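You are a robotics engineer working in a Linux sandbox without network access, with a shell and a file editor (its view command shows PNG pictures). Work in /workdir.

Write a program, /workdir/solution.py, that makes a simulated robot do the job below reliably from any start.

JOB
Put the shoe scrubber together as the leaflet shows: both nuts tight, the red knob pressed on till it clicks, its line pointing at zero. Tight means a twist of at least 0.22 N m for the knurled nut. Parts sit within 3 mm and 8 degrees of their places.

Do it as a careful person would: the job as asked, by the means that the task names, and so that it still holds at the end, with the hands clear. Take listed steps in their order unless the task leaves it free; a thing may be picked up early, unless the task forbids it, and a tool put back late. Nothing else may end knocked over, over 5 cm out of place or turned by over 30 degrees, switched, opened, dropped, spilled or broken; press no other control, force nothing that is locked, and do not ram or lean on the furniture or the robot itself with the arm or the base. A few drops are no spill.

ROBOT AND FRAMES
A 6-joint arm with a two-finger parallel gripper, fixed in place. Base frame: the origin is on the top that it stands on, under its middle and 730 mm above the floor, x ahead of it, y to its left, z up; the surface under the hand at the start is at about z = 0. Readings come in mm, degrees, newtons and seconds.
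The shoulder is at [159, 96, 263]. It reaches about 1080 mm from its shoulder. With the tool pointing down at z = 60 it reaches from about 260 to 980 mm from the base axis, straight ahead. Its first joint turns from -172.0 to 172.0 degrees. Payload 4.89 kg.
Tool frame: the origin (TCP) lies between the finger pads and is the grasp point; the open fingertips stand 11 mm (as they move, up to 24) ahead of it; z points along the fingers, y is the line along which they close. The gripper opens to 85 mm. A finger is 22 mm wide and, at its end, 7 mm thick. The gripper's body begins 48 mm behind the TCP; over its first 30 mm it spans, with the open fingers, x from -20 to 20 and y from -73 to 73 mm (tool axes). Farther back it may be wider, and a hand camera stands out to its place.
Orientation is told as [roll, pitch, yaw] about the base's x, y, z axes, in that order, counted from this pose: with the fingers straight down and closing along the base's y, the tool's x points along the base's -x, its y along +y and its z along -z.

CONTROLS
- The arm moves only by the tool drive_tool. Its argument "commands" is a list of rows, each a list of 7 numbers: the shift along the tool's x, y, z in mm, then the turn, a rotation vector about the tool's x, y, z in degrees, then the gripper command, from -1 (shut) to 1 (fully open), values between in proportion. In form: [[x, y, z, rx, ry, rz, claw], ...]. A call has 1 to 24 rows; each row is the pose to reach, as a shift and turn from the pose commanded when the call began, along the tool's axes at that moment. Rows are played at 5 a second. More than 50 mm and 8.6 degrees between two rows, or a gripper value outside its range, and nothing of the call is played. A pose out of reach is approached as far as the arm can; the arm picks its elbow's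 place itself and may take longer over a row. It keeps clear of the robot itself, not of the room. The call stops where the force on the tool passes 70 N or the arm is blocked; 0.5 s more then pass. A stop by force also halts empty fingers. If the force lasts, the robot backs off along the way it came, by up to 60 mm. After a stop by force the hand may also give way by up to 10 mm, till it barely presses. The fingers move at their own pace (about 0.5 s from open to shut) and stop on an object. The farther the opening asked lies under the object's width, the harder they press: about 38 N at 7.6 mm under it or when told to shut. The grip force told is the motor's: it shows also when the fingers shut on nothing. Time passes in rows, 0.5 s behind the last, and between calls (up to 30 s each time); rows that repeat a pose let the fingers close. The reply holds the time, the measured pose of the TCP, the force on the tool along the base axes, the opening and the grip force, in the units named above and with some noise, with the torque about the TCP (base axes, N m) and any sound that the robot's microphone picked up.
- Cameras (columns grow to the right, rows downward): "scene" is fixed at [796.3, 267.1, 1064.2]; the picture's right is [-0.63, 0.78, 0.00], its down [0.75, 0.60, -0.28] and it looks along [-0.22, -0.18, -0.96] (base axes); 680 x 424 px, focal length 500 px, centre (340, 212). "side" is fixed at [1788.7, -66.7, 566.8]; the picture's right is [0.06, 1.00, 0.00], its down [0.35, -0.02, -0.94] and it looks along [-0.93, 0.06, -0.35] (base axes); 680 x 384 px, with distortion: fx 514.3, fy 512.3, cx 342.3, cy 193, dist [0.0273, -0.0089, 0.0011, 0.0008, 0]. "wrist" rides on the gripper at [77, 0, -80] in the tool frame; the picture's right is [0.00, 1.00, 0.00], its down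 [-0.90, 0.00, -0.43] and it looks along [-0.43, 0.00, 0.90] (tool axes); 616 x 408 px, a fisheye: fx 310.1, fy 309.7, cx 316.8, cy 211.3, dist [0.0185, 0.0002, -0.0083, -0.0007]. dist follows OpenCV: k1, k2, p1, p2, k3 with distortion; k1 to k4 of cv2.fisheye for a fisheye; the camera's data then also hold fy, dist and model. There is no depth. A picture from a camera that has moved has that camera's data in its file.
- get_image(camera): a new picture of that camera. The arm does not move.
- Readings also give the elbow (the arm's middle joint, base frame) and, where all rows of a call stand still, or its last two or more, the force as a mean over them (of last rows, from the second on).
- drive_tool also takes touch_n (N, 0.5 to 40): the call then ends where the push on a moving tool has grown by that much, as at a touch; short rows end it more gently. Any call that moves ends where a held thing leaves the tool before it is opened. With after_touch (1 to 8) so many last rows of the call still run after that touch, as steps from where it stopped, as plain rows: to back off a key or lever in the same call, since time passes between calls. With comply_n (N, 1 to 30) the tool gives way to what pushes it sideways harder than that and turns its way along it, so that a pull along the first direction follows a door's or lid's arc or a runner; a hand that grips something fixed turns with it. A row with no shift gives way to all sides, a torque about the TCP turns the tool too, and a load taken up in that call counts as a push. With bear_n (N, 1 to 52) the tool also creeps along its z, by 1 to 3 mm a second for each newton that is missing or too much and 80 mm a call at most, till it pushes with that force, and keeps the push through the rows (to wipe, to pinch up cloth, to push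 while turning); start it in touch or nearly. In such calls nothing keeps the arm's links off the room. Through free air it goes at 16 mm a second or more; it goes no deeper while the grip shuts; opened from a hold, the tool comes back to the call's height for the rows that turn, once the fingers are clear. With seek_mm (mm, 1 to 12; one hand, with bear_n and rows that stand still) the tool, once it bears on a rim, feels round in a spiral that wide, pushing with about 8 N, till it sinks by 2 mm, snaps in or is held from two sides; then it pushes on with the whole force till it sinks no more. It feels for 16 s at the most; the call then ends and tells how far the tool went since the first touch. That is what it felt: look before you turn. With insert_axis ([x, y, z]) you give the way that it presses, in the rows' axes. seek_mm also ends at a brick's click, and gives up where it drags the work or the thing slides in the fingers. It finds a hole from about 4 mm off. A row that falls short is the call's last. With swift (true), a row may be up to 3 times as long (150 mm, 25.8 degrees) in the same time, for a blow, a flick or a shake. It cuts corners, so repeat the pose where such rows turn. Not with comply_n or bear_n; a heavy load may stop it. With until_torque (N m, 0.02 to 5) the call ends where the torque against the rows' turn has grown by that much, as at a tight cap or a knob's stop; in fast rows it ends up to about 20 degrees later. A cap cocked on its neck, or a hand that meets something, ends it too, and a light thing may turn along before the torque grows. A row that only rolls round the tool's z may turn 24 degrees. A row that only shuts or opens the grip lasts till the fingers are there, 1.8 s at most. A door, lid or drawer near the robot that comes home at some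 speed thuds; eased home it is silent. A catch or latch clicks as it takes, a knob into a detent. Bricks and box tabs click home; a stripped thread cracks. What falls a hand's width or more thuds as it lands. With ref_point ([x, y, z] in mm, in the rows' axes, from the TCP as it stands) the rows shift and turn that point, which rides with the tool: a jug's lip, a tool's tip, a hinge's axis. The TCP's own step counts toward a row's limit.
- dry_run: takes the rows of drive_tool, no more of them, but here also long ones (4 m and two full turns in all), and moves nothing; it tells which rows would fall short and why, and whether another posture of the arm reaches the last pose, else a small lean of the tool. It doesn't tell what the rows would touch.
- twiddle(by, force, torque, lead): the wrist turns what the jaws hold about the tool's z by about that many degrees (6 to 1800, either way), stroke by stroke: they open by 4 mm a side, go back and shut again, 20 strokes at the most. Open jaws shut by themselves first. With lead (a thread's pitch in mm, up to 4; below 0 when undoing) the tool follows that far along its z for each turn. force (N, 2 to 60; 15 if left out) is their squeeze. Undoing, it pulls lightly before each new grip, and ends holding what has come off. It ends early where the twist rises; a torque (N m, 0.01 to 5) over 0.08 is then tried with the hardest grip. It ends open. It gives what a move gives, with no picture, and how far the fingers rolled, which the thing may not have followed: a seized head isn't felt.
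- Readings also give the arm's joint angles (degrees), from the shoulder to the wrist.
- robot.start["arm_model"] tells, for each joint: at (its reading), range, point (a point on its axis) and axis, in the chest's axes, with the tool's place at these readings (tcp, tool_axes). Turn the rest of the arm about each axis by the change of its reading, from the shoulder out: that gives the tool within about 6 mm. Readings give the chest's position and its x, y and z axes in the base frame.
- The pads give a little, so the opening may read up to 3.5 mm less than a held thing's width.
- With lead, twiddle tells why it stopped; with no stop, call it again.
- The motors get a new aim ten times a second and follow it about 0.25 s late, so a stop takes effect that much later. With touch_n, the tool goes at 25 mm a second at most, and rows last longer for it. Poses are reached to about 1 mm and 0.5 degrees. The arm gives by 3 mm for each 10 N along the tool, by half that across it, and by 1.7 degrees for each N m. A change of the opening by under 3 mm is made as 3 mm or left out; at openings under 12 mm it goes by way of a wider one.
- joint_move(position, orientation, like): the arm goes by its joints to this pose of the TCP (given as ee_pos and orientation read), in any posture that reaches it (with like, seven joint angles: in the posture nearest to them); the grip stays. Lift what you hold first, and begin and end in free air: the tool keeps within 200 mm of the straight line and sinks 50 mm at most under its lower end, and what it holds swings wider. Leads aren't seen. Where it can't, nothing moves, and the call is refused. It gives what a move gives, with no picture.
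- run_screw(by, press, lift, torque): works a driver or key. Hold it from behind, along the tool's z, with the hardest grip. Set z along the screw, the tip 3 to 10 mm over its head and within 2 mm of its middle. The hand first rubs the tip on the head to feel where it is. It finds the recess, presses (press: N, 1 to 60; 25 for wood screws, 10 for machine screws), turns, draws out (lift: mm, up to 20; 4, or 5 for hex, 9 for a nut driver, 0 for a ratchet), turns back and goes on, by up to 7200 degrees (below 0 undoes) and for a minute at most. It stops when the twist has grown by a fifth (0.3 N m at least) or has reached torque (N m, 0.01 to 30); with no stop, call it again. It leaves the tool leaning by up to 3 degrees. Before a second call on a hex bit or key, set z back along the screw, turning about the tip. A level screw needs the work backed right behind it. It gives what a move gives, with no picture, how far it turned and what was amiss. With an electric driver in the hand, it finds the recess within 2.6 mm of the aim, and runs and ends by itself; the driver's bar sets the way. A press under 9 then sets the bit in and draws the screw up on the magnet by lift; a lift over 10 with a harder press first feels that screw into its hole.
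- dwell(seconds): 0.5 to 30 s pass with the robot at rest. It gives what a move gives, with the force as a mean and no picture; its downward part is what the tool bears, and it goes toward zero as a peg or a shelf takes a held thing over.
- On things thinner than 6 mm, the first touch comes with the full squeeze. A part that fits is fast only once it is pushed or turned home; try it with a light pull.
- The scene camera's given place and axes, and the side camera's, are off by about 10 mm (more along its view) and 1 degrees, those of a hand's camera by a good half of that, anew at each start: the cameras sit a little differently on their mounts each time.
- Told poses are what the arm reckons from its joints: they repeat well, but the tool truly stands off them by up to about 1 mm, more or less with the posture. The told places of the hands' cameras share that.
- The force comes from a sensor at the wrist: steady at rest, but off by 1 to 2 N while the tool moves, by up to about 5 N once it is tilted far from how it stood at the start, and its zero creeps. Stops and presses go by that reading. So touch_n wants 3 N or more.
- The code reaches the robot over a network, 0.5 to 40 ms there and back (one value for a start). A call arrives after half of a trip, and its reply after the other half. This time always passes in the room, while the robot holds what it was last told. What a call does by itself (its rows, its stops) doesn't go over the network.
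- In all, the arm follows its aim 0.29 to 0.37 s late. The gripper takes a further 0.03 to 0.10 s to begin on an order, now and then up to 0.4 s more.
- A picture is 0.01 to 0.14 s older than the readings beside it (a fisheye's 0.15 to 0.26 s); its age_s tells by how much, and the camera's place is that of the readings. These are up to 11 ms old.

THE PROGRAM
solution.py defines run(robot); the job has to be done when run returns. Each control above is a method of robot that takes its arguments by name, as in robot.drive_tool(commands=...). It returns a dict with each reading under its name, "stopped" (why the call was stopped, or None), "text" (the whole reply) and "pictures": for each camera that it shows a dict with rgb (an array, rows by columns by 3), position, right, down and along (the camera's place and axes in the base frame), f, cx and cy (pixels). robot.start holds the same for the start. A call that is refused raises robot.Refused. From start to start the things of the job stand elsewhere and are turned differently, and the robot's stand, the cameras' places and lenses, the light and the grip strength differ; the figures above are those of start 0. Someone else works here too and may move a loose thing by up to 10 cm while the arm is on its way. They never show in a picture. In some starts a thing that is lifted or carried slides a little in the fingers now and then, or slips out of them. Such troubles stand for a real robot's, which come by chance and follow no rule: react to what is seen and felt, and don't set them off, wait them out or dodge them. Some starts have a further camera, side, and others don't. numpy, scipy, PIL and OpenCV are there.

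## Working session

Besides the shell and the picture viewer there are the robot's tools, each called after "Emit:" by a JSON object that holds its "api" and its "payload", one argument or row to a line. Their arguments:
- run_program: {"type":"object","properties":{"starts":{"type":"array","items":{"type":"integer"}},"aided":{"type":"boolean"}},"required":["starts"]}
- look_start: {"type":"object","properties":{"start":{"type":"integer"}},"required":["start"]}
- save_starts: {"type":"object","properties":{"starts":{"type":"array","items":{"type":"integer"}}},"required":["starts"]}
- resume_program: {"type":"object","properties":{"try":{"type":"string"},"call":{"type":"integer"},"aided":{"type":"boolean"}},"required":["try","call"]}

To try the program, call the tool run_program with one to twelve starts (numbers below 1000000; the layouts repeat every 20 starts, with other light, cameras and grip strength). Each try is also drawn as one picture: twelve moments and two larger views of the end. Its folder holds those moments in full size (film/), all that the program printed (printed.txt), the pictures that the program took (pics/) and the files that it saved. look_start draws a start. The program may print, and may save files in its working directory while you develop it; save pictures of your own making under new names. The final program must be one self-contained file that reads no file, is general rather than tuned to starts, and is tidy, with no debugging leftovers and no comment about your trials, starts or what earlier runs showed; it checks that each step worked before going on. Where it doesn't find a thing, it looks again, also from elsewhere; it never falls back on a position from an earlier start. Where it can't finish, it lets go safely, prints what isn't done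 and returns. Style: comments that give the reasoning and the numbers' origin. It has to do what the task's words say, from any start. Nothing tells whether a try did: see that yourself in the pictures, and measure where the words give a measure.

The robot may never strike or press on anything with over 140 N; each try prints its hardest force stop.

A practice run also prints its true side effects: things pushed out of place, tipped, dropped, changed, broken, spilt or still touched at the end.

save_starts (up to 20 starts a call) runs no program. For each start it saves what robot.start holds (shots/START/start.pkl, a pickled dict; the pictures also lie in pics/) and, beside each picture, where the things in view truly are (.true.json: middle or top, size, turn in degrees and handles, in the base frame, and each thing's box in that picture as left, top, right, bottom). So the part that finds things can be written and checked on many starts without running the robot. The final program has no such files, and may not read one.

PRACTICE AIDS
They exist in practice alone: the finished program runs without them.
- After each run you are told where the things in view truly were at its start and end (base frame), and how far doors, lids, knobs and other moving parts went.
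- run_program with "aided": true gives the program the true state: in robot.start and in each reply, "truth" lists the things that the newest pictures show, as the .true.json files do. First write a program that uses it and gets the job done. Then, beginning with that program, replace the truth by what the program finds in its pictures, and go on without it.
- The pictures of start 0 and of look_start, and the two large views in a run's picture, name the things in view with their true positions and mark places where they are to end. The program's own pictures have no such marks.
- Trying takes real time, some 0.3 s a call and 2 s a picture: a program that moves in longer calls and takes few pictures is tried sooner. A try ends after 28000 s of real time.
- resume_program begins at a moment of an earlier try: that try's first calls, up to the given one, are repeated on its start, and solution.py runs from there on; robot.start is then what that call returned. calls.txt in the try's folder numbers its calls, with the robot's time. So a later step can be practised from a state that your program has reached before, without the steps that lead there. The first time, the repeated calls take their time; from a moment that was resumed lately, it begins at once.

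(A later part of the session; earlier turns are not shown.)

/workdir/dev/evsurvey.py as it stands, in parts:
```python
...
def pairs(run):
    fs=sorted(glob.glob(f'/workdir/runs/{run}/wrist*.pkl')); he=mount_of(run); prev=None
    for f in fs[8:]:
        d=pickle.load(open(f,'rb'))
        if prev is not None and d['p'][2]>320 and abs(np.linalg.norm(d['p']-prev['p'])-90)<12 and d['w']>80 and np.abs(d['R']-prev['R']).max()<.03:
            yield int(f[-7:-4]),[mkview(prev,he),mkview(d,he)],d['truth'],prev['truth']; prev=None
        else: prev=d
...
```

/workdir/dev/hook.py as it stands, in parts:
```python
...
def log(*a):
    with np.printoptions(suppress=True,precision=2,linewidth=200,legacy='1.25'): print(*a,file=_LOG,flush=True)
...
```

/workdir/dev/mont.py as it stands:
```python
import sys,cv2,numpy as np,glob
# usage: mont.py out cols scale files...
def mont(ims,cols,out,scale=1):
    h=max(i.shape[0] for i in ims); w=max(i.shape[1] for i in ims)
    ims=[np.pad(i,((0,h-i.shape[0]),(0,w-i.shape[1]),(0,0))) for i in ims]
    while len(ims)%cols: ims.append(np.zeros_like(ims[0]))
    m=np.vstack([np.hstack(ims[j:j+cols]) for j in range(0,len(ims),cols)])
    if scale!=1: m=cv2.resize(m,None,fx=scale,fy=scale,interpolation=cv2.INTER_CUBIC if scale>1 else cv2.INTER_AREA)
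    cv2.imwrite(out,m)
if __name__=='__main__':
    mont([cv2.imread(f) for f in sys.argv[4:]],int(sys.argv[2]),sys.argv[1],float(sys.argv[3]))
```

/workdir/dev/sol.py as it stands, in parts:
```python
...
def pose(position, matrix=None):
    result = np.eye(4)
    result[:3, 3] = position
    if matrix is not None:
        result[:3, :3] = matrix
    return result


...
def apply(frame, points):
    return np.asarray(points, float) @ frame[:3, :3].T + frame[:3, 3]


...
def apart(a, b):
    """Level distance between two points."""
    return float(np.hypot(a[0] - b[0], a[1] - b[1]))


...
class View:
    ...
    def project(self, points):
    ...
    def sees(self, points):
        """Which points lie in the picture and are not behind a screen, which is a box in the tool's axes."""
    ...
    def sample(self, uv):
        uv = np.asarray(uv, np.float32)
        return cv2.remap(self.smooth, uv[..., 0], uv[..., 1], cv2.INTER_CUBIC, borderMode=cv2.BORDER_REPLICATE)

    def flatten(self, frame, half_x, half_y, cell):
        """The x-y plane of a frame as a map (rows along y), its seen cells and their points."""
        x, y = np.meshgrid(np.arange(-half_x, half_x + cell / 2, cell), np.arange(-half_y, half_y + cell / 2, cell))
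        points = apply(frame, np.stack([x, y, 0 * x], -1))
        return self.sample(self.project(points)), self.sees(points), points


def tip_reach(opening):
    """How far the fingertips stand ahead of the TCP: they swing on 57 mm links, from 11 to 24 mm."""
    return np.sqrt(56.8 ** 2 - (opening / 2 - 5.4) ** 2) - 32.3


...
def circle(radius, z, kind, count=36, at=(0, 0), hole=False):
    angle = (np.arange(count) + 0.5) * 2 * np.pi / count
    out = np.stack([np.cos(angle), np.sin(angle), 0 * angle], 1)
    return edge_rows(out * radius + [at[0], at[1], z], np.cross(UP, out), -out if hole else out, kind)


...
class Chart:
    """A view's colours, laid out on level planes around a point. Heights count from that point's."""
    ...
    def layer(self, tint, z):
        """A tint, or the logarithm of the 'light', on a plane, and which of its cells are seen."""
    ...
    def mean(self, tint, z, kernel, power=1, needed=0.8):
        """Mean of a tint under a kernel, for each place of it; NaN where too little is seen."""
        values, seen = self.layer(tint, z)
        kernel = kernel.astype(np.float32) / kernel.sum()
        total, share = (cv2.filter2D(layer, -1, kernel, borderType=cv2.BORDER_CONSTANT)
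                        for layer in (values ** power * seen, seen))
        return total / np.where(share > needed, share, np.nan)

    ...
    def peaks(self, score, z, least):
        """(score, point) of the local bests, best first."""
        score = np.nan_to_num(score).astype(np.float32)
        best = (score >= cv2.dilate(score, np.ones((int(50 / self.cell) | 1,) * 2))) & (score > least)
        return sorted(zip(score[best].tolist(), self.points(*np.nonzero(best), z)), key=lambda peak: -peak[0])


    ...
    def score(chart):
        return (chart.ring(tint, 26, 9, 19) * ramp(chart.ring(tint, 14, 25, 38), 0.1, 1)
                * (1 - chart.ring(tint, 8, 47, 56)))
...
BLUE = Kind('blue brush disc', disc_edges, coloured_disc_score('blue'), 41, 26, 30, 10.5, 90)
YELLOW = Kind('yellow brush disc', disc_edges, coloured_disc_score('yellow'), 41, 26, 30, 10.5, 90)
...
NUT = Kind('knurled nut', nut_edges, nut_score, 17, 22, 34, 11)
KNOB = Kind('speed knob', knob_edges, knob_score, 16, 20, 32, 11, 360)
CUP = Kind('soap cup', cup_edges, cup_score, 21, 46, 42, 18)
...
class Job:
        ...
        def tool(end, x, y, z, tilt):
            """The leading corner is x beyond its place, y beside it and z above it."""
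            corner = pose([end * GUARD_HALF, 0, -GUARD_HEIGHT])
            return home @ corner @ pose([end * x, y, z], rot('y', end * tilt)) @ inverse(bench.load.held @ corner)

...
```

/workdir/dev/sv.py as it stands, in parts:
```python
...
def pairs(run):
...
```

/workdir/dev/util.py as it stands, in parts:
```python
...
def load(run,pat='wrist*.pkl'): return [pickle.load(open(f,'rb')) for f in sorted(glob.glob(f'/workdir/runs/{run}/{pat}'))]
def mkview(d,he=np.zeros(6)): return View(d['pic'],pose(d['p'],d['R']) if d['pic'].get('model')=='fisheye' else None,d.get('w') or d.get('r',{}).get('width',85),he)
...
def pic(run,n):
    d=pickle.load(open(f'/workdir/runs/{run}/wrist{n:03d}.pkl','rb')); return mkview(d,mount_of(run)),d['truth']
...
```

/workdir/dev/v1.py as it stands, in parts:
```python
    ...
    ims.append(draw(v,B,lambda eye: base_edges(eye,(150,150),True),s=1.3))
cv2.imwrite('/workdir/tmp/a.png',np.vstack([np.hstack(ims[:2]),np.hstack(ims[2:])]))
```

```bash
cd /workdir; cat dev/util.py; cat dev/sv.py; grep -n "seen\|TROUBLE\|PIC scene" runs/040_start179/log.txt | sed -n 1,120p | cut -c1-190
```

```text
import sys; sys.path.insert(0,'/workdir/dev')
from sol import *
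import pickle,glob,json,time
from mont import mont
np.set_printoptions(suppress=True,linewidth=200,precision=2,legacy='1.25')
def load(run,pat='wrist*.pkl'): return [pickle.load(open(f,'rb')) for f in sorted(glob.glob(f'/workdir/runs/{run}/{pat}'))]
def mkview(d,he=np.zeros(6)): return View(d['pic'],pose(d['p'],d['R']) if d['pic'].get('model')=='fisheye' else None,d.get('w') or d.get('r',{}).get('width',85),he)
def draw(view,frame,model,s=2,crop=None,found=True,im=None):
    im=cv2.resize(view.rgb[...,::-1],None,fx=s,fy=s,interpolation=cv2.INTER_CUBIC) if im is None else im
    e=model(apply(inverse(frame),view.eye)); P=apply(frame,e[:,:3]); ok=view.sees(P); uv=view.project(P)
    for p,o in zip(uv,ok): cv2.circle(im,tuple(int(round(v*16)) for v in (p+.5)*s-.5),16,(0,255,0) if o else (0,0,255),-1,cv2.LINE_AA,4)
    if crop:
        c=((view.project(frame[:3,3])+.5)*s).astype(int); im=np.pad(im,((crop,crop),(crop,crop),(0,0))); c=np.clip(c,0,[im.shape[1]-2*crop,im.shape[0]-2*crop])
        im=im[c[1]:c[1]+2*crop,c[0]:c[0]+2*crop].copy()
    return im
def shot(s):
    st=pickle.load(open(f'/workdir/shots/{s}/start.pkl','rb')); out={}
    for cam,p in st['pictures'].items():
        T=json.load(open(f'/workdir/shots/{s}/pics/000_{cam}.true.json')); T=T if isinstance(T,list) else T['things']
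        tool=pose(st['ee_pos'],rot('xyz',st['orientation'])@FINGERS_DOWN) if cam=='wrist' else None
        out[cam]=(View(p,tool),T)
    return out
def true_frame(t): return upright(*t['centre'][:2],0 if t['name']=='scrubber base' else t['foot_top_z'][1],t['yaw'])
def mount_of(run):
    for l in open(f'/workdir/runs/{run}/log.txt'):
        if l.startswith('mount'): m=np.array(l[l.index('[')+1:l.index(']')].split(),float)
    return m
def pic(run,n):
    d=pickle.load(open(f'/workdir/runs/{run}/wrist{n:03d}.pkl','rb')); return mkview(d,mount_of(run)),d['truth']
KINDS=(COLLAR,BLUE,YELLOW,WHITE,NUT,KNOB,CUP,GUARD)
def events(run,tag):
    last=None;kind=None
    for l in open(f'/workdir/runs/{run}/log.txt'):
        if 'PIC wrist' in l: last=int(l.split('wrist')[1])
        if l.startswith('grip '): kind=[k for k in KINDS if k.name in l][0]
        if l.startswith(tag): yield kind,last,l
def truth_of(kind,v,T):
    t=min([t for t in T if t['name']==kind.name],key=lambda t:apart(t['centre'],v.tool[:3,3]))
    return upright(*t['centre'][:2],t['centre'][2]+kind.height/2,t['yaw']),t
# replay survey pairs: colour scores of true parts near the spot, and false peaks
from util import *
import sol,re,collections,os
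def pairs(run):
    z=0; seq=[]
    for l in open(f'/workdir/runs/{run}/log.txt'):
        m=re.search(r' t \S+ \[(\S+), (\S+), (\S+)\]',l)
        if m: at=np.array(m.groups(),float)
        if 'PIC wrist' in l: seq.append((int(l.split('wrist')[1]),at))
    out=[];i=0
    while i<len(seq)-1:
        (a,p),(b,q)=seq[i],seq[i+1]
        if b==a+1 and min(p[2],q[2])>325 and 80<apart(p,q)<100 and a>9: out.append((a,b,(p+q)/2)); i+=1
        i+=1
    return out
if __name__=='__main__':
    runs=sorted(os.path.basename(d) for p in sys.argv[2:] for d in glob.glob('/workdir/runs/'+p))
    for val in map(float,sys.argv[1].split(',')):
        sol.PINK=val; T=collections.defaultdict(list); F=collections.Counter()
        for run in runs:
            for a,b,spot in pairs(run):
                (v,t),(w,_)=pic(run,a),pic(run,b); ch=[Chart(x,[*spot[:2],0],260) for x in (v,w)]
                for kind in (NUT,KNOB,CUP,COLLAR):
                    pk=ch[0].peaks(np.minimum(*map(kind.score,ch)),kind.height+2,0.05)
                    true=[x['centre'] for x in t if x['name']==kind.name]
                    F[kind.name]+=sum(s>.3 and all(apart(p,c)>15 for c in true) for s,p in pk)
                    for c in true:
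                        if c[2]<40 and apart(c,spot)<150 and all(x.sees(np.array([c],float))[0] for x in (v,w)):
                            T[kind.name].append((max([s for s,p in pk if apart(p,c)<10],default=0),run[4:],a))
        print('PINK',val)
        for k in T: print('  ',k,len(T[k]),np.percentile([x[0] for x in T[k]],[0,5,25,50]),'false',F[k],[(round(x[0],2),*x[1:]) for x in sorted(T[k])[:3]])
4:  #4 PIC scene000
24:  #22 PIC scene010
29:  seen blue brush disc 1.0 [ 854.81 -267.95] fit [ 854.06 -269.09   29.6 ] 0.85 ERR [-0.9  0.9 -0.4] yaw -2 tilt 0
30:  seen yellow brush disc 0.98 [ 779.81 -192.95] fit [ 780.77 -193.42   29.19] 0.85 ERR [-0.2  0.6 -0.8] yaw 1 tilt 0
31:  seen yellow brush disc 0.91 [ 854.81 -122.95] fit [ 853.82 -122.8    29.33] 0.74 ERR [-0.2  0.2 -0.7] yaw 0 tilt 0
32:  seen white brush disc 0.82 [ 927.31 -197.95] fit [ 927.74 -198.69   27.09] 0.66 ERR [-0.3  0.3 -2.9] yaw -0 tilt 0
33:  seen guard 0.83 fit [ 752.17 -294.88  113.43] 0.97 ERR [ 0.2  1.1 -0.6] yaw 0 tilt 0
38:  seen blue brush disc 0.72 [266.93 205.7 ] fit [267.4  200.94  26.73] 0.3 ERR [  4.4 -13.1  -3.3] yaw -1 tilt 0
39:  seen white brush disc 0.98 [336.93 138.2 ] fit [337.36 138.95  29.31] 0.78 ERR [-0.6 -0.1 -0.7] yaw -2 tilt 0
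40:  seen seal collar 0.68 [416.93 195.7 ] fit [417.1  194.52  18.18] 0.91 ERR [-0.9 -0.5  0.2] yaw 0 tilt 0
41:  seen seal collar 0.4 [376.93 -71.8 ] fit [375.57 -75.91  16.66] 0.29 ERR [ -42.4 -270.9   -1.3] yaw -8 tilt 0
42:  seen guard 0.47 fit [368.84 -90.15 113.78] 0.13 ERR [-3.832e+02  2.059e+02 -2.000e-01] yaw -2 tilt 0
43:  seen guard 0.47 fit [321.81 245.51 113.81] 0.03 ERR [-4.302e+02  5.415e+02 -2.000e-01] yaw 41 tilt 0
85:  #58 PIC scene022
91:  seen blue brush disc 1.0 [ 854.61 -267.52] fit [ 854.07 -268.93   29.31] 0.89 ERR [-0.9  1.1 -0.7] yaw -0 tilt 0
92:  seen yellow brush disc 0.98 [ 782.11 -192.52] fit [ 780.77 -193.61   28.47] 0.84 ERR [-0.2  0.4 -1.5] yaw -0 tilt 0
93:  seen yellow brush disc 0.91 [ 854.61 -125.02] fit [ 853.81 -122.84   28.87] 0.76 ERR [-0.2  0.2 -1.1] yaw -1 tilt 0
94:  seen white brush disc 0.79 [ 927.11 -197.52] fit [ 927.56 -198.68   27.26] 0.65 ERR [-0.4  0.3 -2.7] yaw -1 tilt 0
95:  seen guard 0.83 fit [ 752.05 -294.81  113.3 ] 0.93 ERR [ 0.   1.2 -0.7] yaw 0 tilt 0
100:  seen knurled nut 0.58 [431.92 313.57] fit [432.58 315.99  26.71] 0.86 ERR [-0.4 -1.   0.7] yaw 0 tilt 0
101:  seen seal collar 0.66 [471.92 248.57] fit [470.47 247.25  18.69] 0.92 ERR [-0.5 -0.7  0.7] yaw -0 tilt 0
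102:  seen seal collar 0.4 [379.42 -76.43] fit [378.54 -82.81  16.35] 0.38 ERR [-180.5 -231.8  -55.7] yaw 43 tilt 0
103:  seen seal collar 0.32 [ 494.42 -181.43] fit [ 491.65 -185.22   16.28] 0.46 ERR [ -67.3 -334.2  -55.7] yaw 2 tilt 0
149:  seen blue brush disc 1.0 [ 854.07 -268.93] fit [ 854.31 -269.34   27.72] 0.84 ERR [-0.7  0.7 -2.3] yaw -0 tilt 0
150:  seen yellow brush disc 0.89 [ 781.57 -193.93] fit [ 780.87 -193.45   27.22] 0.84 ERR [-0.1  0.5 -2.8] yaw 1 tilt 0
151:  seen yellow brush disc 0.77 [ 854.07 -126.43] fit [ 854.15 -122.38   27.49] 0.81 ERR [ 0.1  0.6 -2.5] yaw -0 tilt 0
152:  seen white brush disc 0.94 [ 926.57 -196.43] fit [ 927.62 -198.6    28.08] 0.75 ERR [-0.4  0.4 -1.9] yaw -0 tilt 0
153:  seen guard 0.83 fit [ 751.86 -295.67  111.72] 0.82 ERR [-0.1  0.3 -2.3] yaw 0 tilt 0
154:  seen guard 0.46 fit [ 873.57 -282.17  110.01] 0.34 ERR [121.6  13.8  -4. ] yaw -90 tilt 0
198:  #128 PIC scene043
204:  seen yellow brush disc 0.99 [ 779.59 -192.69] fit [ 780.23 -193.85   28.14] 0.75 ERR [-0.8  0.2 -1.9] yaw 0 tilt 0
205:  seen yellow brush disc 0.98 [ 852.09 -122.69] fit [ 853.48 -122.82   27.52] 0.72 ERR [-0.5  0.2 -2.5] yaw -0 tilt 0
206:  seen white brush disc 0.76 [ 927.09 -197.69] fit [ 926.71 -198.44   29.12] 0.7 ERR [-1.3  0.6 -0.9] yaw -3 tilt 0
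207:  seen seal collar 0.3 [ 684.59 -227.69] fit [ 684.44 -232.26   16.84] 0.24 ERR [  55.4 -271.3  -55.2] yaw 13 tilt 0
208:  seen guard 0.97 fit [ 751.57 -295.49  112.51] 0.99 ERR [-0.4  0.5 -1.5] yaw 0 tilt 0
213:  seen yellow brush disc 0.99 [ 779.59 -192.69] fit [ 780.24 -193.67   29.11] 0.76 ERR [-0.8  0.3 -0.9] yaw 0 tilt 0
214:  seen yellow brush disc 0.97 [ 852.09 -122.69] fit [ 853.39 -122.7    28.81] 0.78 ERR [-0.6  0.3 -1.2] yaw -1 tilt 0
215:  seen white brush disc 0.68 [ 927.09 -197.69] fit [ 927.   -198.75   29.28] 0.72 ERR [-1.   0.2 -0.7] yaw -2 tilt 0
216:  seen seal collar 0.31 [ 984.59 -205.19] fit [ 985.17 -208.47   18.12] 0.17 ERR [ 356.2 -247.5  -53.9] yaw 19 tilt 0
217:  seen guard 0.94 fit [ 751.19 -295.21  112.75] 0.74 ERR [-0.8  0.8 -1.2] yaw 0 tilt 0
222:  seen yellow brush disc 0.98 [ 852.09 -120.19] fit [ 853.43 -122.12   29.07] 0.83 ERR [-0.6  0.9 -0.9] yaw -0 tilt 0
223:  seen yellow brush disc 0.4 [ 779.59 -177.69] fit [ 779.51 -181.57   28.83] 0.17 ERR [-1.5 12.4 -1.2] yaw -1 tilt 0
224:  seen guard 0.84 fit [ 797.99 -184.44  113.64] 0.09 ERR [ 46.  111.6  -0.4] yaw 47 tilt 0
225:  seen guard 0.7 fit [ 802.52 -177.69  112.15] 0.12 ERR [ 50.5 118.3  -1.9] yaw 34 tilt 0
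226:  seen guard 0.5 fit [ 785.85 -210.89  114.15] 0.03 ERR [33.8 85.1  0.1] yaw -5 tilt 0
227:  seen guard 0.49 fit [ 802.66 -193.92  114.54] 0.05 ERR [ 50.7 102.1   0.5] yaw 7 tilt 0
228:  seen guard 0.48 fit [ 770.97 -213.91  114.01] 0.02 ERR [19.  82.1  0. ] yaw -8 tilt 0
229:  seen guard 0.47 fit [ 794.74 -203.06  114.43] 0.05 ERR [42.7 92.9  0.4] yaw 1 tilt 0
234:  seen guard 0.51 fit [652.54 142.13 114.41] 0.13 ERR [-9.950e+01  4.381e+02  4.000e-01] yaw -10 tilt 0
239:  seen seal collar 0.41 [ 763.81 -141.9 ] fit [ 764.24 -144.42   14.05] 0.27 ERR [ 135.2 -183.4  -58. ] yaw -21 tilt 0
244:  seen white brush disc 0.97 [335.74 138.46] fit [337.43 139.71  27.9 ] 0.85 ERR [-0.6  0.7 -2.1] yaw 0 tilt 0
245:  seen guard 0.62 fit [427.46 142.78 113.47] 0.06 ERR [-324.5  438.8   -0.5] yaw 52 tilt 0
246:  seen guard 0.55 fit [344.65 150.59 113.82] 0.09 ERR [-4.074e+02  4.466e+02 -2.000e-01] yaw 41 tilt 0
247:  seen guard 0.54 fit [604.57 149.98 114.71] 0.22 ERR [-147.4  446.     0.7] yaw -12 tilt 0
248:  seen guard 0.47 fit [ 476.27 -199.18  113.33] 0.15 ERR [-275.7   96.8   -0.7] yaw 3 tilt 0
249:  seen guard 0.47 fit [413.22 166.17 114.55] 0.03 ERR [-338.8  462.2    0.5] yaw 75 tilt 0
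254:  seen yellow brush disc 0.98 [ 849.59 -122.69] fit [ 852.   -123.04   30.61] 0.73 ERR [-2.  -0.   0.6] yaw 1 tilt 0
255:  seen yellow brush disc 0.97 [ 777.09 -192.69] fit [ 779.71 -193.68   28.9 ] 0.82 ERR [-1.3  0.3 -1.1] yaw 2 tilt 0
256:  seen seal collar 0.4 [ 809.59 -367.69] fit [ 808.32 -373.54   14.44] 0.48 ERR [ 179.3 -412.5  -57.6] yaw 14 tilt 0
257:  seen guard 0.77 fit [ 747.84 -293.01  115.77] 0.73 ERR [-4.2  3.   1.8] yaw 0 tilt 0
258:  seen guard 0.54 fit [ 831.19 -241.23  115.04] 0.44 ERR [79.2 54.8  1. ] yaw -90 tilt 0
268:  seen guard 0.47 fit [ 668.43 -296.55  114.72] 0.06 ERR [-83.6  -0.5   0.7] yaw -1 tilt 0
269:  seen guard 0.47 fit [ 646.68 -314.75  113.89] 0.03 ERR [-1.053e+02 -1.880e+01 -1.000e-01] yaw -13 tilt 0
274:  seen yellow brush disc 0.5 [ 777.09 -197.69] fit [ 779.96 -194.25   29.65] 0.95 ERR [-1.  -0.3 -0.3] yaw -2 tilt 0
275:  seen seal collar 0.31 [ 804.59 -365.19] fit [ 803.18 -369.01   14.61] 0.3 ERR [ 174.2 -408.   -57.4] yaw 14 tilt 0
276:  seen guard 0.9 fit [ 748.54 -295.6   115.3 ] 0.66 ERR [-3.5  0.4  1.3] yaw -0 tilt 0
277:  seen guard 0.59 fit [ 829.83 -308.81  115.73] 0.61 ERR [ 77.8 -12.8   1.7] yaw 90 tilt 0
278:  seen guard 0.58 fit [ 692.92 -221.1   114.06] 0.07 ERR [-59.1  74.9   0.1] yaw 87 tilt 0
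283:  seen yellow brush disc 0.67 [ 779.59 -198.2 ] fit [ 780.86 -194.09   29.83] 0.81 ERR [-0.1 -0.1 -0.2] yaw 0 tilt 0
284:  seen yellow brush disc 0.58 [ 854.59 -128.2 ] fit [ 853.56 -123.85   30.95] 0.86 ERR [-0.4 -0.8  0.9] yaw -0 tilt 0
285:  seen white brush disc 0.91 [ 927.09 -198.2 ] fit [ 927.11 -199.14   29.73] 0.79 ERR [-0.9 -0.1 -0.3] yaw -1 tilt 0
286:  seen guard 0.73 fit [ 751.56 -295.36  114.1 ] 0.83 ERR [-0.4  0.6  0.1] yaw 0 tilt 0
291:  seen yellow brush disc 0.95 [ 852.6  -122.69] fit [ 853.7  -122.82   27.73] 0.72 ERR [-0.3  0.2 -2.3] yaw 1 tilt 0
292:  seen white brush disc 0.7 [ 927.6  -197.69] fit [ 926.82 -198.19   29.49] 0.67 ERR [-1.2  0.8 -0.5] yaw -0 tilt 0
293:  seen guard 0.73 fit [ 808.8  -266.88  114.04] 0.21 ERR [56.8 29.1  0. ] yaw -36 tilt 0
294:  seen guard 0.62 fit [ 798.48 -291.34  112.57] 0.09 ERR [46.5  4.7 -1.4] yaw -44 tilt 0
```

```bash
cd /workdir/dev; cat > w5.py <<'E'
from util import *
run=sys.argv[1]; name=sys.argv[2]; c=np.array(eval(sys.argv[3]),float)
import os
ims=[]
for f in sorted(glob.glob(f'/workdir/runs/{run}/wrist*.pkl')):
    n=int(f[-7:-4])
    if n<10: continue
    v,T=pic(run,n)
    if v.tool[2,3]>300 and apart(v.tool[:3,3],c)<230:
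        im=v.rgb[...,::-1].copy(); p=v.project(c); cv2.circle(im,tuple(int(x) for x in p),45,(0,255,0),1)
        cv2.putText(im,str(n),(10,30),0,1,(0,0,255),2); ims.append(im); print(n,v.tool[:3,3])
cv2.imwrite('/workdir/tmp/a.png',np.vstack([np.hstack((ims+[ims[0]*0]*3)[i:i+3]) for i in range(0,min(len(ims),9),3)]))
E
python3 w5.py 040_start179 blue "[263,214,20]"
```

```text
Traceback (most recent call last):
  File "/workdir/dev/w5.py", line 12, in <module>
    cv2.imwrite('/workdir/tmp/a.png',np.vstack([np.hstack((ims+[ims[0]*0]*3)[i:i+3]) for i in range(0,min(len(ims),9),3)]))
                                     ~~~~~~~~~^^^^^^^^^^^^^^^^^^^^^^^^^^^^^^^^^^^^^^^^^^^^^^^^^^^^^^^^^^^^^^^^^^^^^^^^^^^^
ValueError: need at least one array to concatenate
```

View /workdir/tmp/a.png

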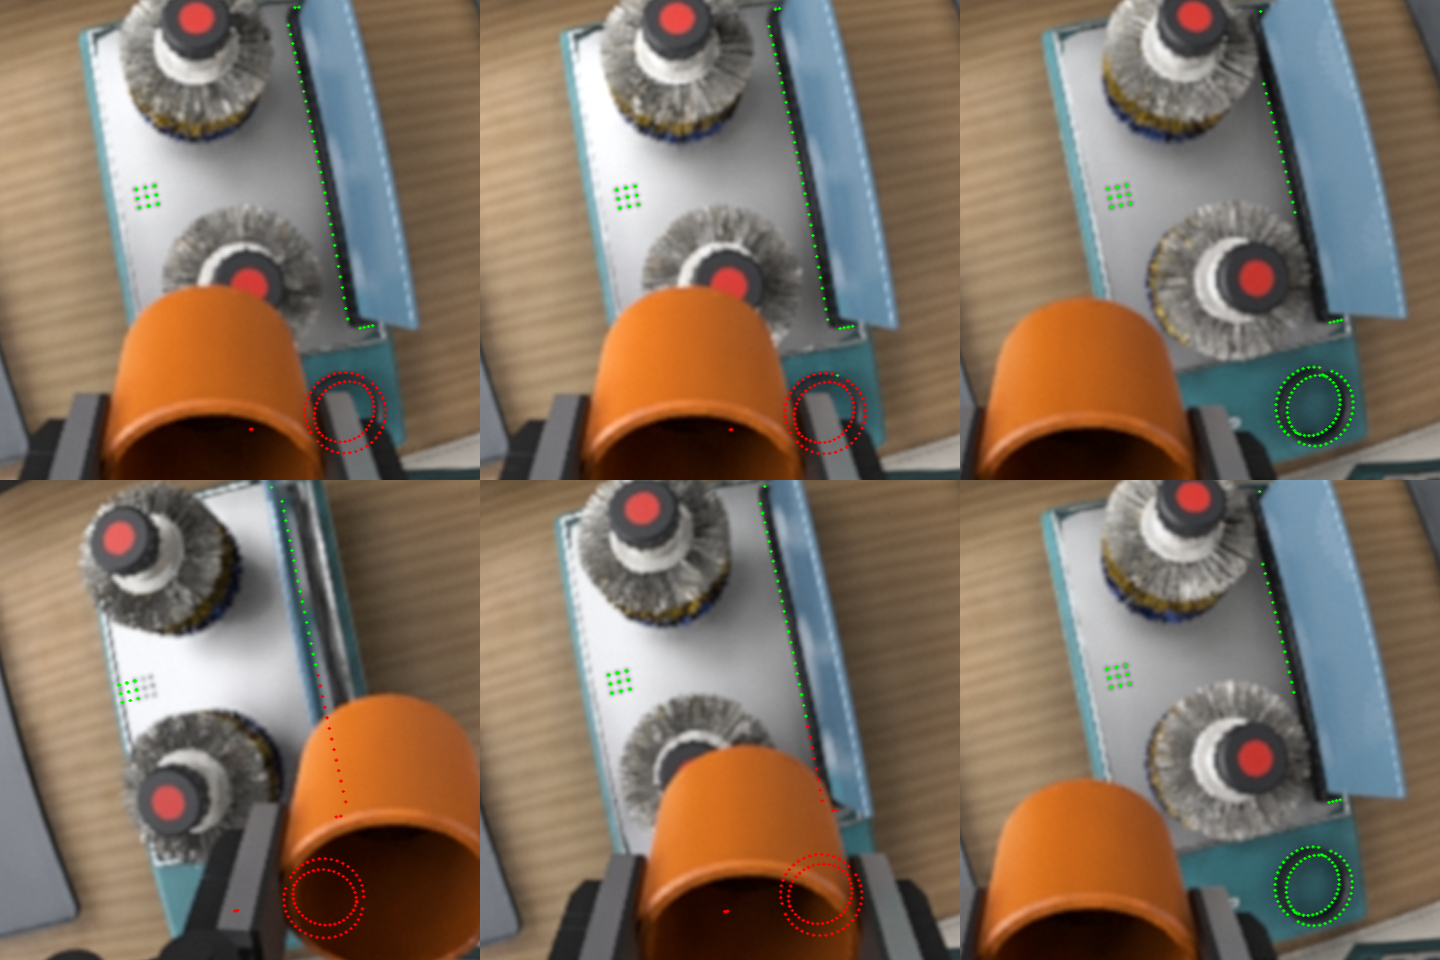

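```bash
cd /workdir/dev; cat > w6.py <<'E'
from util import *
run=sys.argv[1]
for f in sorted(glob.glob(f'/workdir/runs/{run}/wrist*.pkl')):
    n=int(f[-7:-4])
    v,T=pic(run,n)
    if v.tool[2,3]>280: print(n,v.tool[:3,3].round(),end=' | ')
print()
for t in T: print(t['name'],t['centre'])
E
python3 w6.py 040_start179; cat ../runs/040_start179/printed.txt | head
```

```text
1 [540.   0. 450.] | 2 [621.  70. 330.] | 3 [623.  72. 300.] | 11 [ 888. -197.  330.] | 12 [ 904. -115.  330.] | 13 [445. -59. 331.] | 14 [478.  25. 330.] | 23 [ 888. -197.  330.] | 24 [ 903. -115.  330.] | 25 [536.  21. 330.] | 26 [548. 111. 330.] | 34 [ 833. -308.  331.] | 35 [ 876. -230.  330.] | 44 [ 833. -162.  330.] | 45 [861. -78. 331.] | 46 [ 759. -231.  330.] | 47 [ 796. -150.  330.] | 48 [881.  28. 330.] | 49 [888. 117. 330.] | 50 [702. 102. 330.] | 51 [699. 193. 330.] | 52 [594.  56. 330.] | 53 [599. 145. 330.] | 54 [ 414. -148.  329.] | 55 [468. -75. 330.] | 56 [ 601. -226.  331.] | 57 [ 647. -149.  330.] | 58 [620.  27. 330.] | 59 [630. 117. 330.] | 60 [ 333. -379.  331.] | 61 [ 415. -341.  330.] | 62 [ 592. -457.  330.] | 63 [ 658. -398.  329.] | 64 [ 822. -378.  331.] | 65 [ 857. -299.  330.] | 66 [ 894. -168.  330.] | 67 [906. -91. 330.] | 68 [625.  72. 329.] | 
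scrubber base [625.0, 72.0, 82.0]
blue brush disc [560.0, 149.0, 85.0]
yellow brush disc [854.0, -123.0, 17.0]
white brush disc [338.0, 139.0, 17.0]
seal collar [629.0, 39.0, 65.0]
blue brush disc [263.0, 214.0, 17.0]
yellow brush disc [781.0, -194.0, 17.0]
white brush disc [928.0, -199.0, 17.0]
splash guard [752.0, -296.0, 59.0]
soap cup [317.0, 296.0, 27.0]
knurled nut [367.0, 246.0, 15.0]
knurled nut [433.0, 317.0, 15.0]
speed knob [384.0, 468.0, 10.0]
shoe scrubber leaflet [374.0, -153.0, 133.0]
Stopped, as no blue brush disc was found. Not done: blue brush disc, yellow brush disc, yellow brush disc, white brush disc, white brush disc, knurled nut, knurled nut, splash guard, speed knob, soap cup.
```

```bash
cd /workdir/dev; cat > w7.py <<'E'
from util import *
run=sys.argv[1]
d=pickle.load(open(f'/workdir/runs/{run}/scene{int(sys.argv[2]):03d}.pkl','rb')); v=mkview(d)
T=d['truth']; b=[t for t in T if t['name']=='scrubber base'][0]
ch=Chart(v,[*b['centre'][:2],0],750)
rgb,seen,_=v.flatten(pose(ch.centre),750,750,2.5)
wood,_=ch.layer('wood',0)
a=np.clip(rgb[...,::-1],0,255).astype(np.uint8)*seen[...,None]
w=np.dstack([(wood*seen*255).astype(np.uint8)]*3)
for k in (BLUE,YELLOW,CUP,KNOB,NUT):
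    print(k.name,[(round(s,2),p[:2].round()) for s,p in ch.peaks(k.score(ch),0,0.15)][:6])
s=cv2.resize(v.rgb[...,::-1],None,fx=601/424,fy=601/424)
cv2.imwrite('/workdir/tmp/a.png',np.vstack([np.hstack([a,w]),np.pad(s,((0,0),(0,1202-s.shape[1]),(0,0)))]))
E
python3 w7.py 040_start179 43
```

```text
blue brush disc [(0.3, array([568., 142.]))]
yellow brush disc [(0.9, array([ 848., -120.])), (0.9, array([ 778., -190.]))]
soap cup []
speed knob [(0.85, array([385., 452.]))]
knurled nut [(0.24, array([398., 447.]))]
```

View /workdir/tmp/a.png

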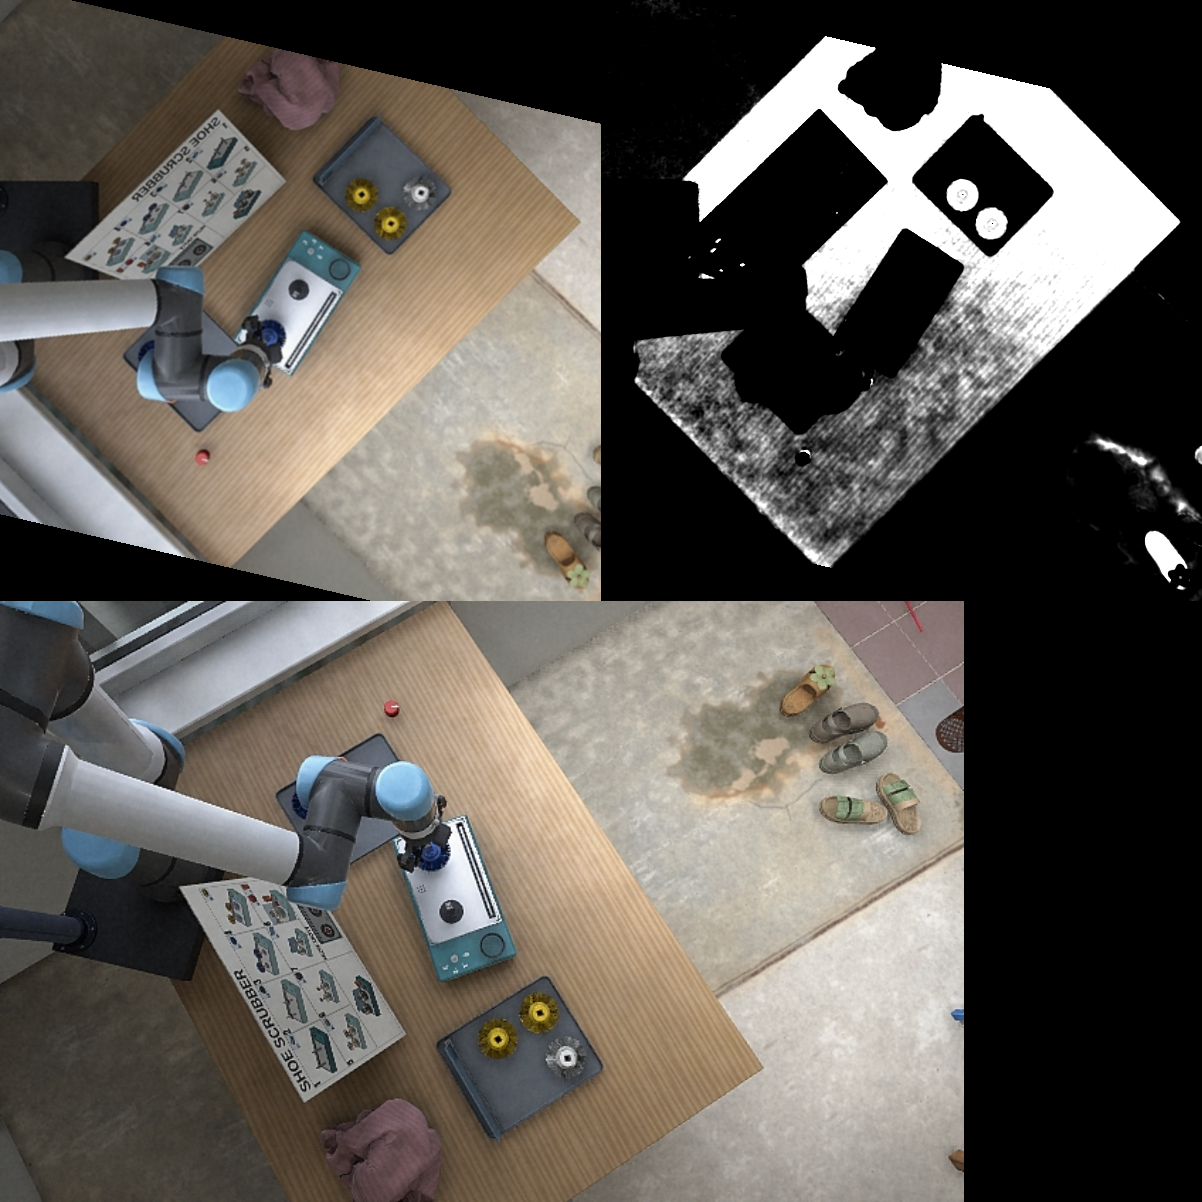

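```bash
cd /workdir/dev; python3 w6.py 040_start313;  python3 w5.py 040_start313 blue "[280,-720,10]"; cat expo.py
```

```text
1 [ 121. -529.  326.] | 2 [ 301. -443.  330.] | 3 [ 308. -443.  300.] | 11 [ 282. -730.  329.] | 12 [ 371. -715.  330.] | 13 [ 638. -558.  328.] | 14 [ 706. -499.  330.] | 15 [ 226. -318.  330.] | 16 [ 313. -269.  330.] | 17 [ 256. -828.  330.] | 18 [ 339. -804.  330.] | 19 [ 169. -843.  330.] | 20 [ 256. -828.  330.] | 21 [ 343. -804.  330.] | 22 [ 421. -771.  330.] | 23 [ 534. -465.  329.] | 24 [ 605. -410.  330.] | 25 [ 461. -285.  331.] | 26 [ 525. -222.  330.] | 27 [ 317. -252.  330.] | 28 [ 380. -179.  330.] | 29 [ 151. -346.  330.] | 30 [ 248. -318.  331.] | 31 [ 126. -421.  330.] | 32 [ 217. -425.  330.] | 33 [ 118. -615.  330.] | 34 [ 207. -619.  330.] | 35 [ 453. -640.  330.] | 36 [ 534. -602.  330.] | 37 [ 266. -448.  328.] | 38 [ 353. -427.  330.] | 39 [ 715. -470.  330.] | 40 [ 775. -404.  329.] | 41 [ 723. -228.  330.] | 42 [ 761. -147.  330.] | 43 [547. -48. 330.] | 44 [571.  39. 330.] | 45 [ 399. -115.  331.] | 46 [428. -20. 330.] | 47 [ 180. -337.  329.] | 48 [ 272. -302.  330.] | 49 [ 152. -346.  330.] | 50 [ 248. -318.  330.] | 51 [ 118. -587.  330.] | 52 [ 208. -592.  330.] | 53 [ 105. -818.  330.] | 54 [ 196. -824.  330.] | 55 [ 467. -748.  329.] | 56 [ 533. -706.  330.] | 57 [ 643. -621.  331.] | 58 [ 699. -564.  330.] | 59 [ 309. -437.  329.] | 
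scrubber base [309.0, -438.0, 82.0]
seal collar [318.0, -730.0, 11.0]
blue brush disc [321.0, -107.0, 17.0]
yellow brush disc [231.0, -223.0, 17.0]
white brush disc [410.0, -763.0, 17.0]
seal collar [244.0, -717.0, 11.0]
blue brush disc [392.0, -867.0, 17.0]
yellow brush disc [332.0, -213.0, 17.0]
white brush disc [220.0, -118.0, 17.0]
splash guard [418.0, -150.0, 59.0]
soap cup [294.0, -871.0, 27.0]
knurled nut [306.0, -801.0, 15.0]
knurled nut [232.0, -788.0, 15.0]
speed knob [204.0, -870.0, 14.0]
shoe scrubber leaflet [645.0, -500.0, 133.0]
dark brush tray [307.0, -162.0, 9.0]
11 [ 281.7 -729.9  329.4]
12 [ 371.1 -714.8  330.4]
17 [ 256.5 -828.3  330.1]
18 [ 339.4 -804.1  330.3]
19 [ 169.3 -843.4  329.7]
20 [ 256.4 -827.6  330.5]
21 [ 343.4 -803.5  329.7]
22 [ 420.6 -771.4  329.7]
33 [ 117.9 -614.9  330.4]
34 [ 206.6 -618.8  330.1]
35 [ 452.6 -639.7  330.4]
51 [ 118.2 -586.9  329.7]
52 [ 207.7 -592.5  330.1]
53 [ 104.7 -818.4  330.2]
54 [ 196.3 -824.4  329.8]
55 [ 467.3 -747.6  329.2]
from util import *
import os,re
rows=[]
for s in sorted(map(int,os.listdir('/workdir/shots'))):
    st=pickle.load(open(f'/workdir/shots/{s}/start.pkl','rb')); im=st['pictures']['wrist']['rgb'].astype(np.float32)
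    fing=np.concatenate([im[365:400,100:190].reshape(-1,3),im[365:400,430:520].reshape(-1,3)])
    mid=im[20:300,80:540]
    g=mid.mean(2); hp=g-cv2.GaussianBlur(g,(0,0),1.0)
    noise=np.median(np.abs(hp))*1.48
    gf=cv2.GaussianBlur(im.mean(2),(0,0),.6)[255:330,130:200]; gx=np.abs(np.diff(gf,axis=1)); sharp=np.percentile(gx,99.3)/(np.percentile(gf,90)-np.percentile(gf,10)+1)
    f=np.median(fing,0)
    rows.append((s,s%20,f.mean(),np.median(g),(mid.min(2)>248).mean(),noise,sharp,np.log(f[0]/f[1]),np.log(f[1]/f[2])))
R=np.array(rows); np.save('../tmp/expo.npy',R)
names='finger median sat noise sharp u v'.split()
for k,n in enumerate(names,2):
    o=R[np.argsort(R[:,k])]
    print(n,'pct',np.percentile(R[:,k],[0,10,50,90,100]),'low',o[:7,0].astype(int),'high',o[-7:,0].astype(int),'179:',R[R[:,0]==179,k])
```

View /workdir/tmp/a.png

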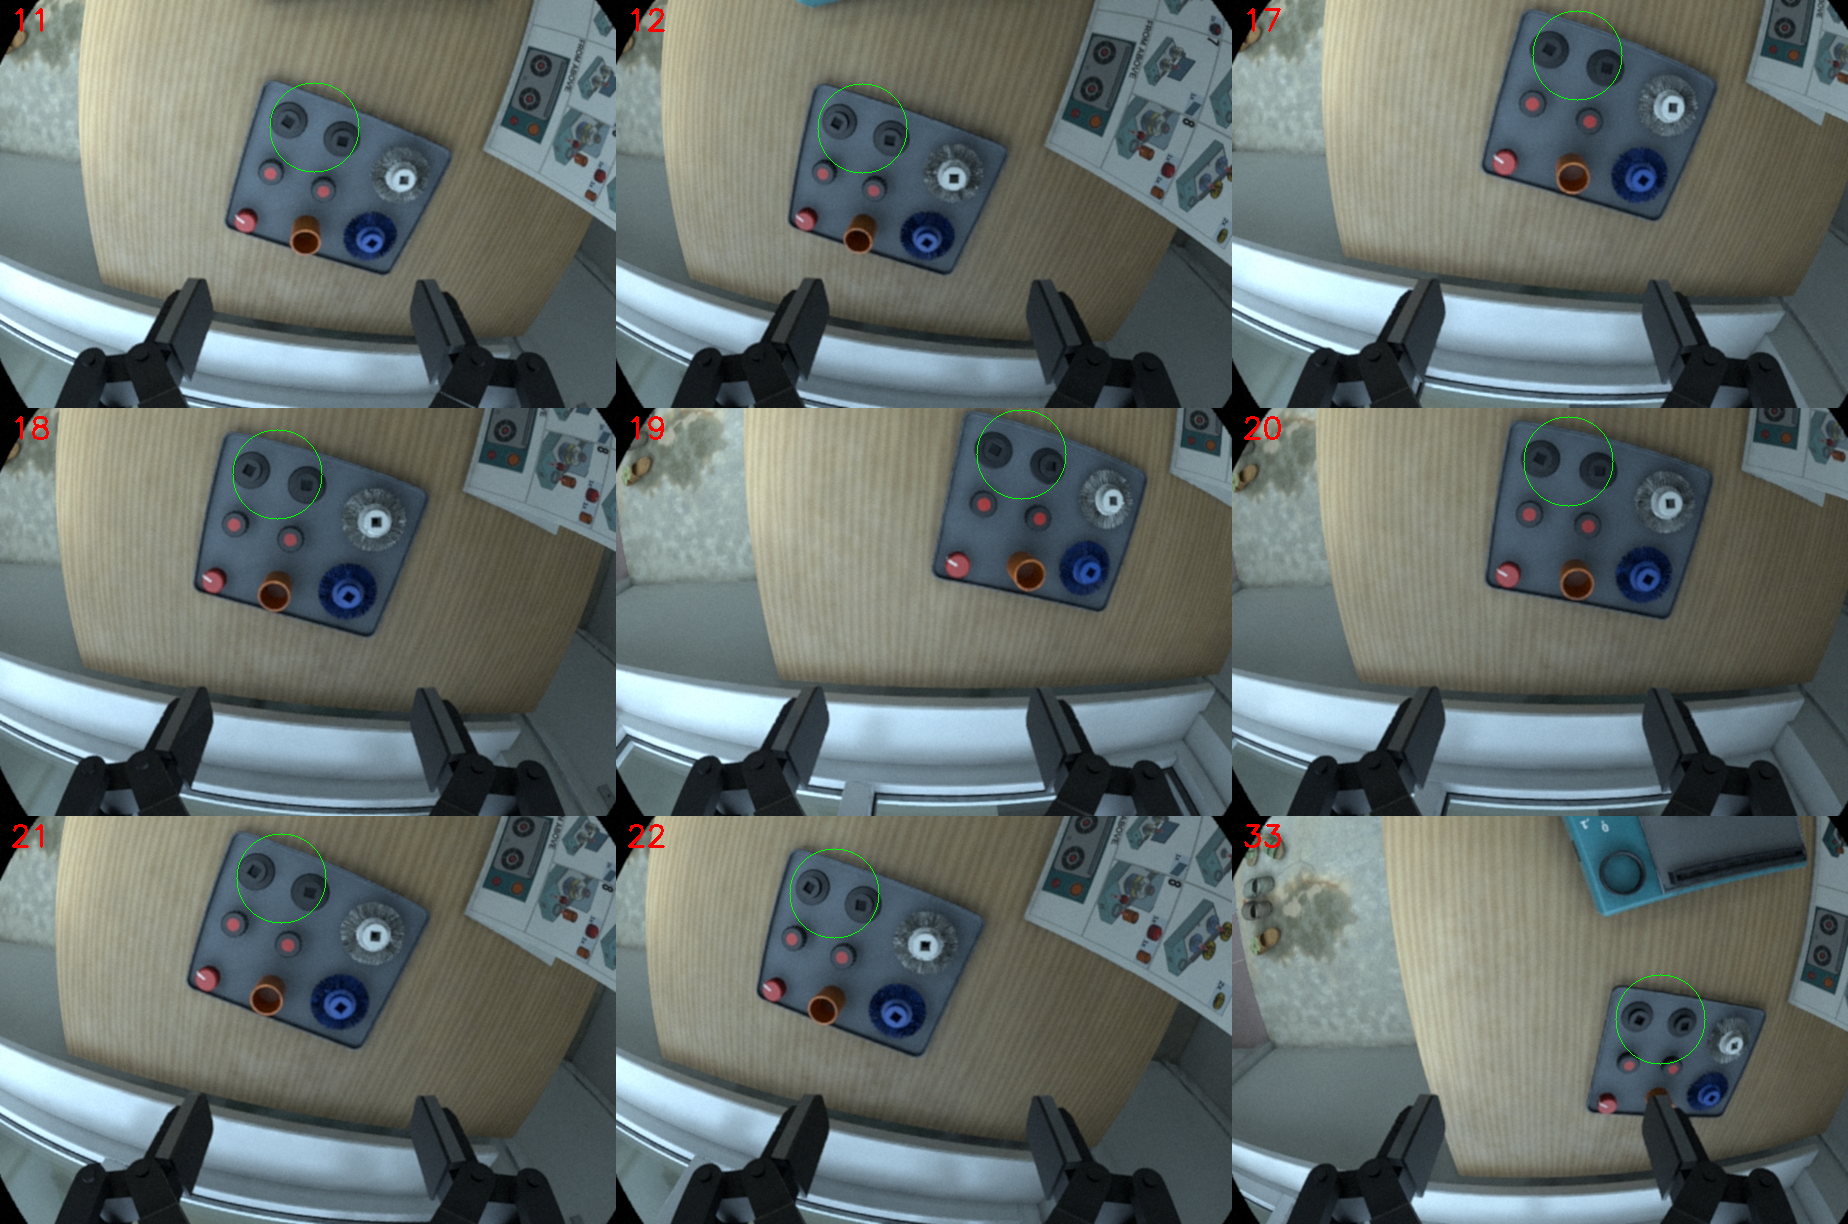

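```bash
cd /workdir/dev; ls ../runs | tr '\n' ' '; cat > wb.py <<'E'
from util import *
from sv import pairs
import os
def uv(px):
    l=np.log(np.maximum(px,0)+8); return np.array([np.median(l[:,0]-l[:,1]),np.median(l[:,1]-l[:,2])])
def finger_px(v):
    tip=tip_reach(85); P=np.array([[x,s*y,z] for s in(-1,1) for x in (11,) for y in np.linspace(44,49,4) for z in np.linspace(tip-33,tip-4,12)],float)
    Q=np.array([[x,s*42.6,z] for s in(-1,1) for x in np.linspace(-8,8,5) for z in np.linspace(tip-33,tip-4,12)],float)
    return [v.sample(v.project(apply(v.tool,p))[None])[0] for p in (P,Q)]
def patch(v,c,r0,r1):
    a=np.linspace(0,6.28,30); P=np.array([[c[0]+r*np.cos(t),c[1]+r*np.sin(t),c[2]] for r in np.linspace(r0,r1,4) for t in a]); return v.sample(v.project(P)[None])[0]
rows=[]
for run in sorted(os.listdir('/workdir/runs')):
    if run<'029': continue
    try: pp=pairs(run)
    except Exception: continue
    for a,b,spot in pp[:4]:
        v,T=pic(run,a)
        for t in T:
            c=np.array(t['centre'],float)
            if t['name']=='seal collar' and c[2]<40 and apart(c,spot)<150 and v.sees(c[None])[0]:
                P,Q=finger_px(v); px=patch(v,c+[0,0,3],0,20)
                rows.append((run,*uv(px),*uv(P),*uv(Q),px.mean(),P.mean(),Q.mean())); break
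        else: continue
        break
for r in rows: print(r[0],np.array(r[1:]))
R=np.array([r[1:] for r in rows])
print('raw',R[:,:2].mean(0),R[:,:2].std(0),'minus side',(R[:,:2]-R[:,2:4]).mean(0),(R[:,:2]-R[:,2:4]).std(0),'minus pad',(R[:,:2]-R[:,4:6]).mean(0),(R[:,:2]-R[:,4:6]).std(0))
E
python3 wb.py
```

```text
020_start120 020_start124 020_start126 020_start129 020_start130 020_start131 020_start132 020_start133 020_start134 020_start137 021_start129 022_start129 023_start118 023_start120 023_start130 023_start132 023_start133 023_start136 023_start141 023_start143 023_start145 023_start147 024_start161 024_start162 024_start163 024_start164 024_start165 024_start166 024_start167 024_start172 025_start118 025_start138 025_start158 025_start166 025_start167 025_start172 026_start138 027_start118 027_start138 027_start158 027_start169 028_start138 029_start175 029_start176 029_start178 029_start179 029_start180 029_start182 029_start183 029_start184 029_start185 029_start188 035_start179 036_start179 036_start205 036_start206 036_start224 037_start179 037_start201 037_start209 037_start211 037_start213 037_start225 037_start228 037_start229 037_start251 037_start260 040_start179 040_start264 040_start307 040_start312 040_start313 040_start314 040_start315 040_start316 040_start328 040_start341 029_start175 [-0.11 -0.13 -0.03 -0.01 -0.06 -0.07 62.67 79.6  65.72]
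029_start176 [-0.01 -0.01  0.    0.01  0.06  0.09 55.08 98.86 39.41]
029_start178 [-0.03 -0.03 -0.03  0.02  0.05  0.06 51.38 83.99 53.57]
029_start180 [ -0.02  -0.02  -0.01  -0.01   0.05   0.06  77.62 145.69  55.84]
029_start182 [-0.01 -0.05  0.07  0.06  0.03  0.01 47.46 61.17 51.45]
029_start183 [  0.01  -0.05   0.02  -0.03   0.11   0.06  64.44 114.63  47.03]
029_start184 [ -0.05  -0.06  -0.03  -0.03   0.05   0.07  62.01 130.27  55.4 ]
029_start188 [  0.02  -0.05   0.03  -0.03   0.11   0.05  70.4  133.54  49.29]
036_start205 [  0.01  -0.03   0.01  -0.01   0.08   0.06  49.54 102.03  40.12]
036_start206 [  0.01   0.     0.04   0.02   0.08   0.08  65.11 122.22  46.02]
036_start224 [  0.    -0.01   0.02   0.     0.09   0.11  79.7  142.74  55.72]
037_start201 [ -0.04  -0.04  -0.03  -0.02   0.02   0.05  70.21 145.09  52.49]
037_start209 [ 0.03 -0.02  0.05  0.01  0.1   0.04 52.28 87.   46.13]
037_start211 [ -0.02  -0.01   0.     0.01   0.08   0.08  60.13 112.6   45.35]
037_start213 [-0.05 -0.1   0.02 -0.01 -0.01 -0.05 59.15 72.17 59.48]
037_start225 [ -0.01  -0.02  -0.    -0.01   0.04   0.05  76.9  142.78  56.46]
037_start228 [ -0.    -0.03   0.01  -0.02   0.08   0.08  63.33 121.95  48.45]
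037_start229 [ 0.01 -0.04  0.02  0.01  0.07  0.04 64.75 98.74 53.49]
037_start251 [  0.01  -0.04   0.02  -0.02   0.11   0.07  65.32 130.96  52.36]
037_start260 [ -0.02  -0.06   0.    -0.05   0.04  -0.    57.19 114.58  39.54]
040_start264 [  0.02  -0.06   0.03  -0.03   0.11   0.05  61.65 126.48  48.8 ]
040_start307 [ 0.01 -0.02  0.06  0.07  0.04  0.04 40.11 53.79 43.52]
040_start312 [-0.04 -0.06  0.05  0.07 -0.01  0.   48.45 53.55 47.84]
040_start313 [-0.21 -0.14 -0.12 -0.03 -0.16 -0.09 49.96 60.08 52.89]
040_start314 [ 0.04 -0.03  0.11  0.08  0.09  0.02 52.42 69.94 60.1 ]
040_start315 [-0.02 -0.04  0.05  0.08  0.03  0.03 52.97 73.2  53.99]
040_start316 [ 0.01 -0.03  0.04 -0.01  0.09  0.07 54.   95.13 39.66]
040_start328 [  0.03  -0.02   0.03   0.01   0.11   0.11  52.81 120.3   44.62]
040_start341 [ -0.01  -0.08  -0.    -0.07   0.04  -0.01  73.13 144.78  49.17]
raw [-0.02 -0.04] [0.05 0.03] minus side [-0.03 -0.05] [0.03 0.04] minus pad [-0.07 -0.08] [0.02 0.02]
```

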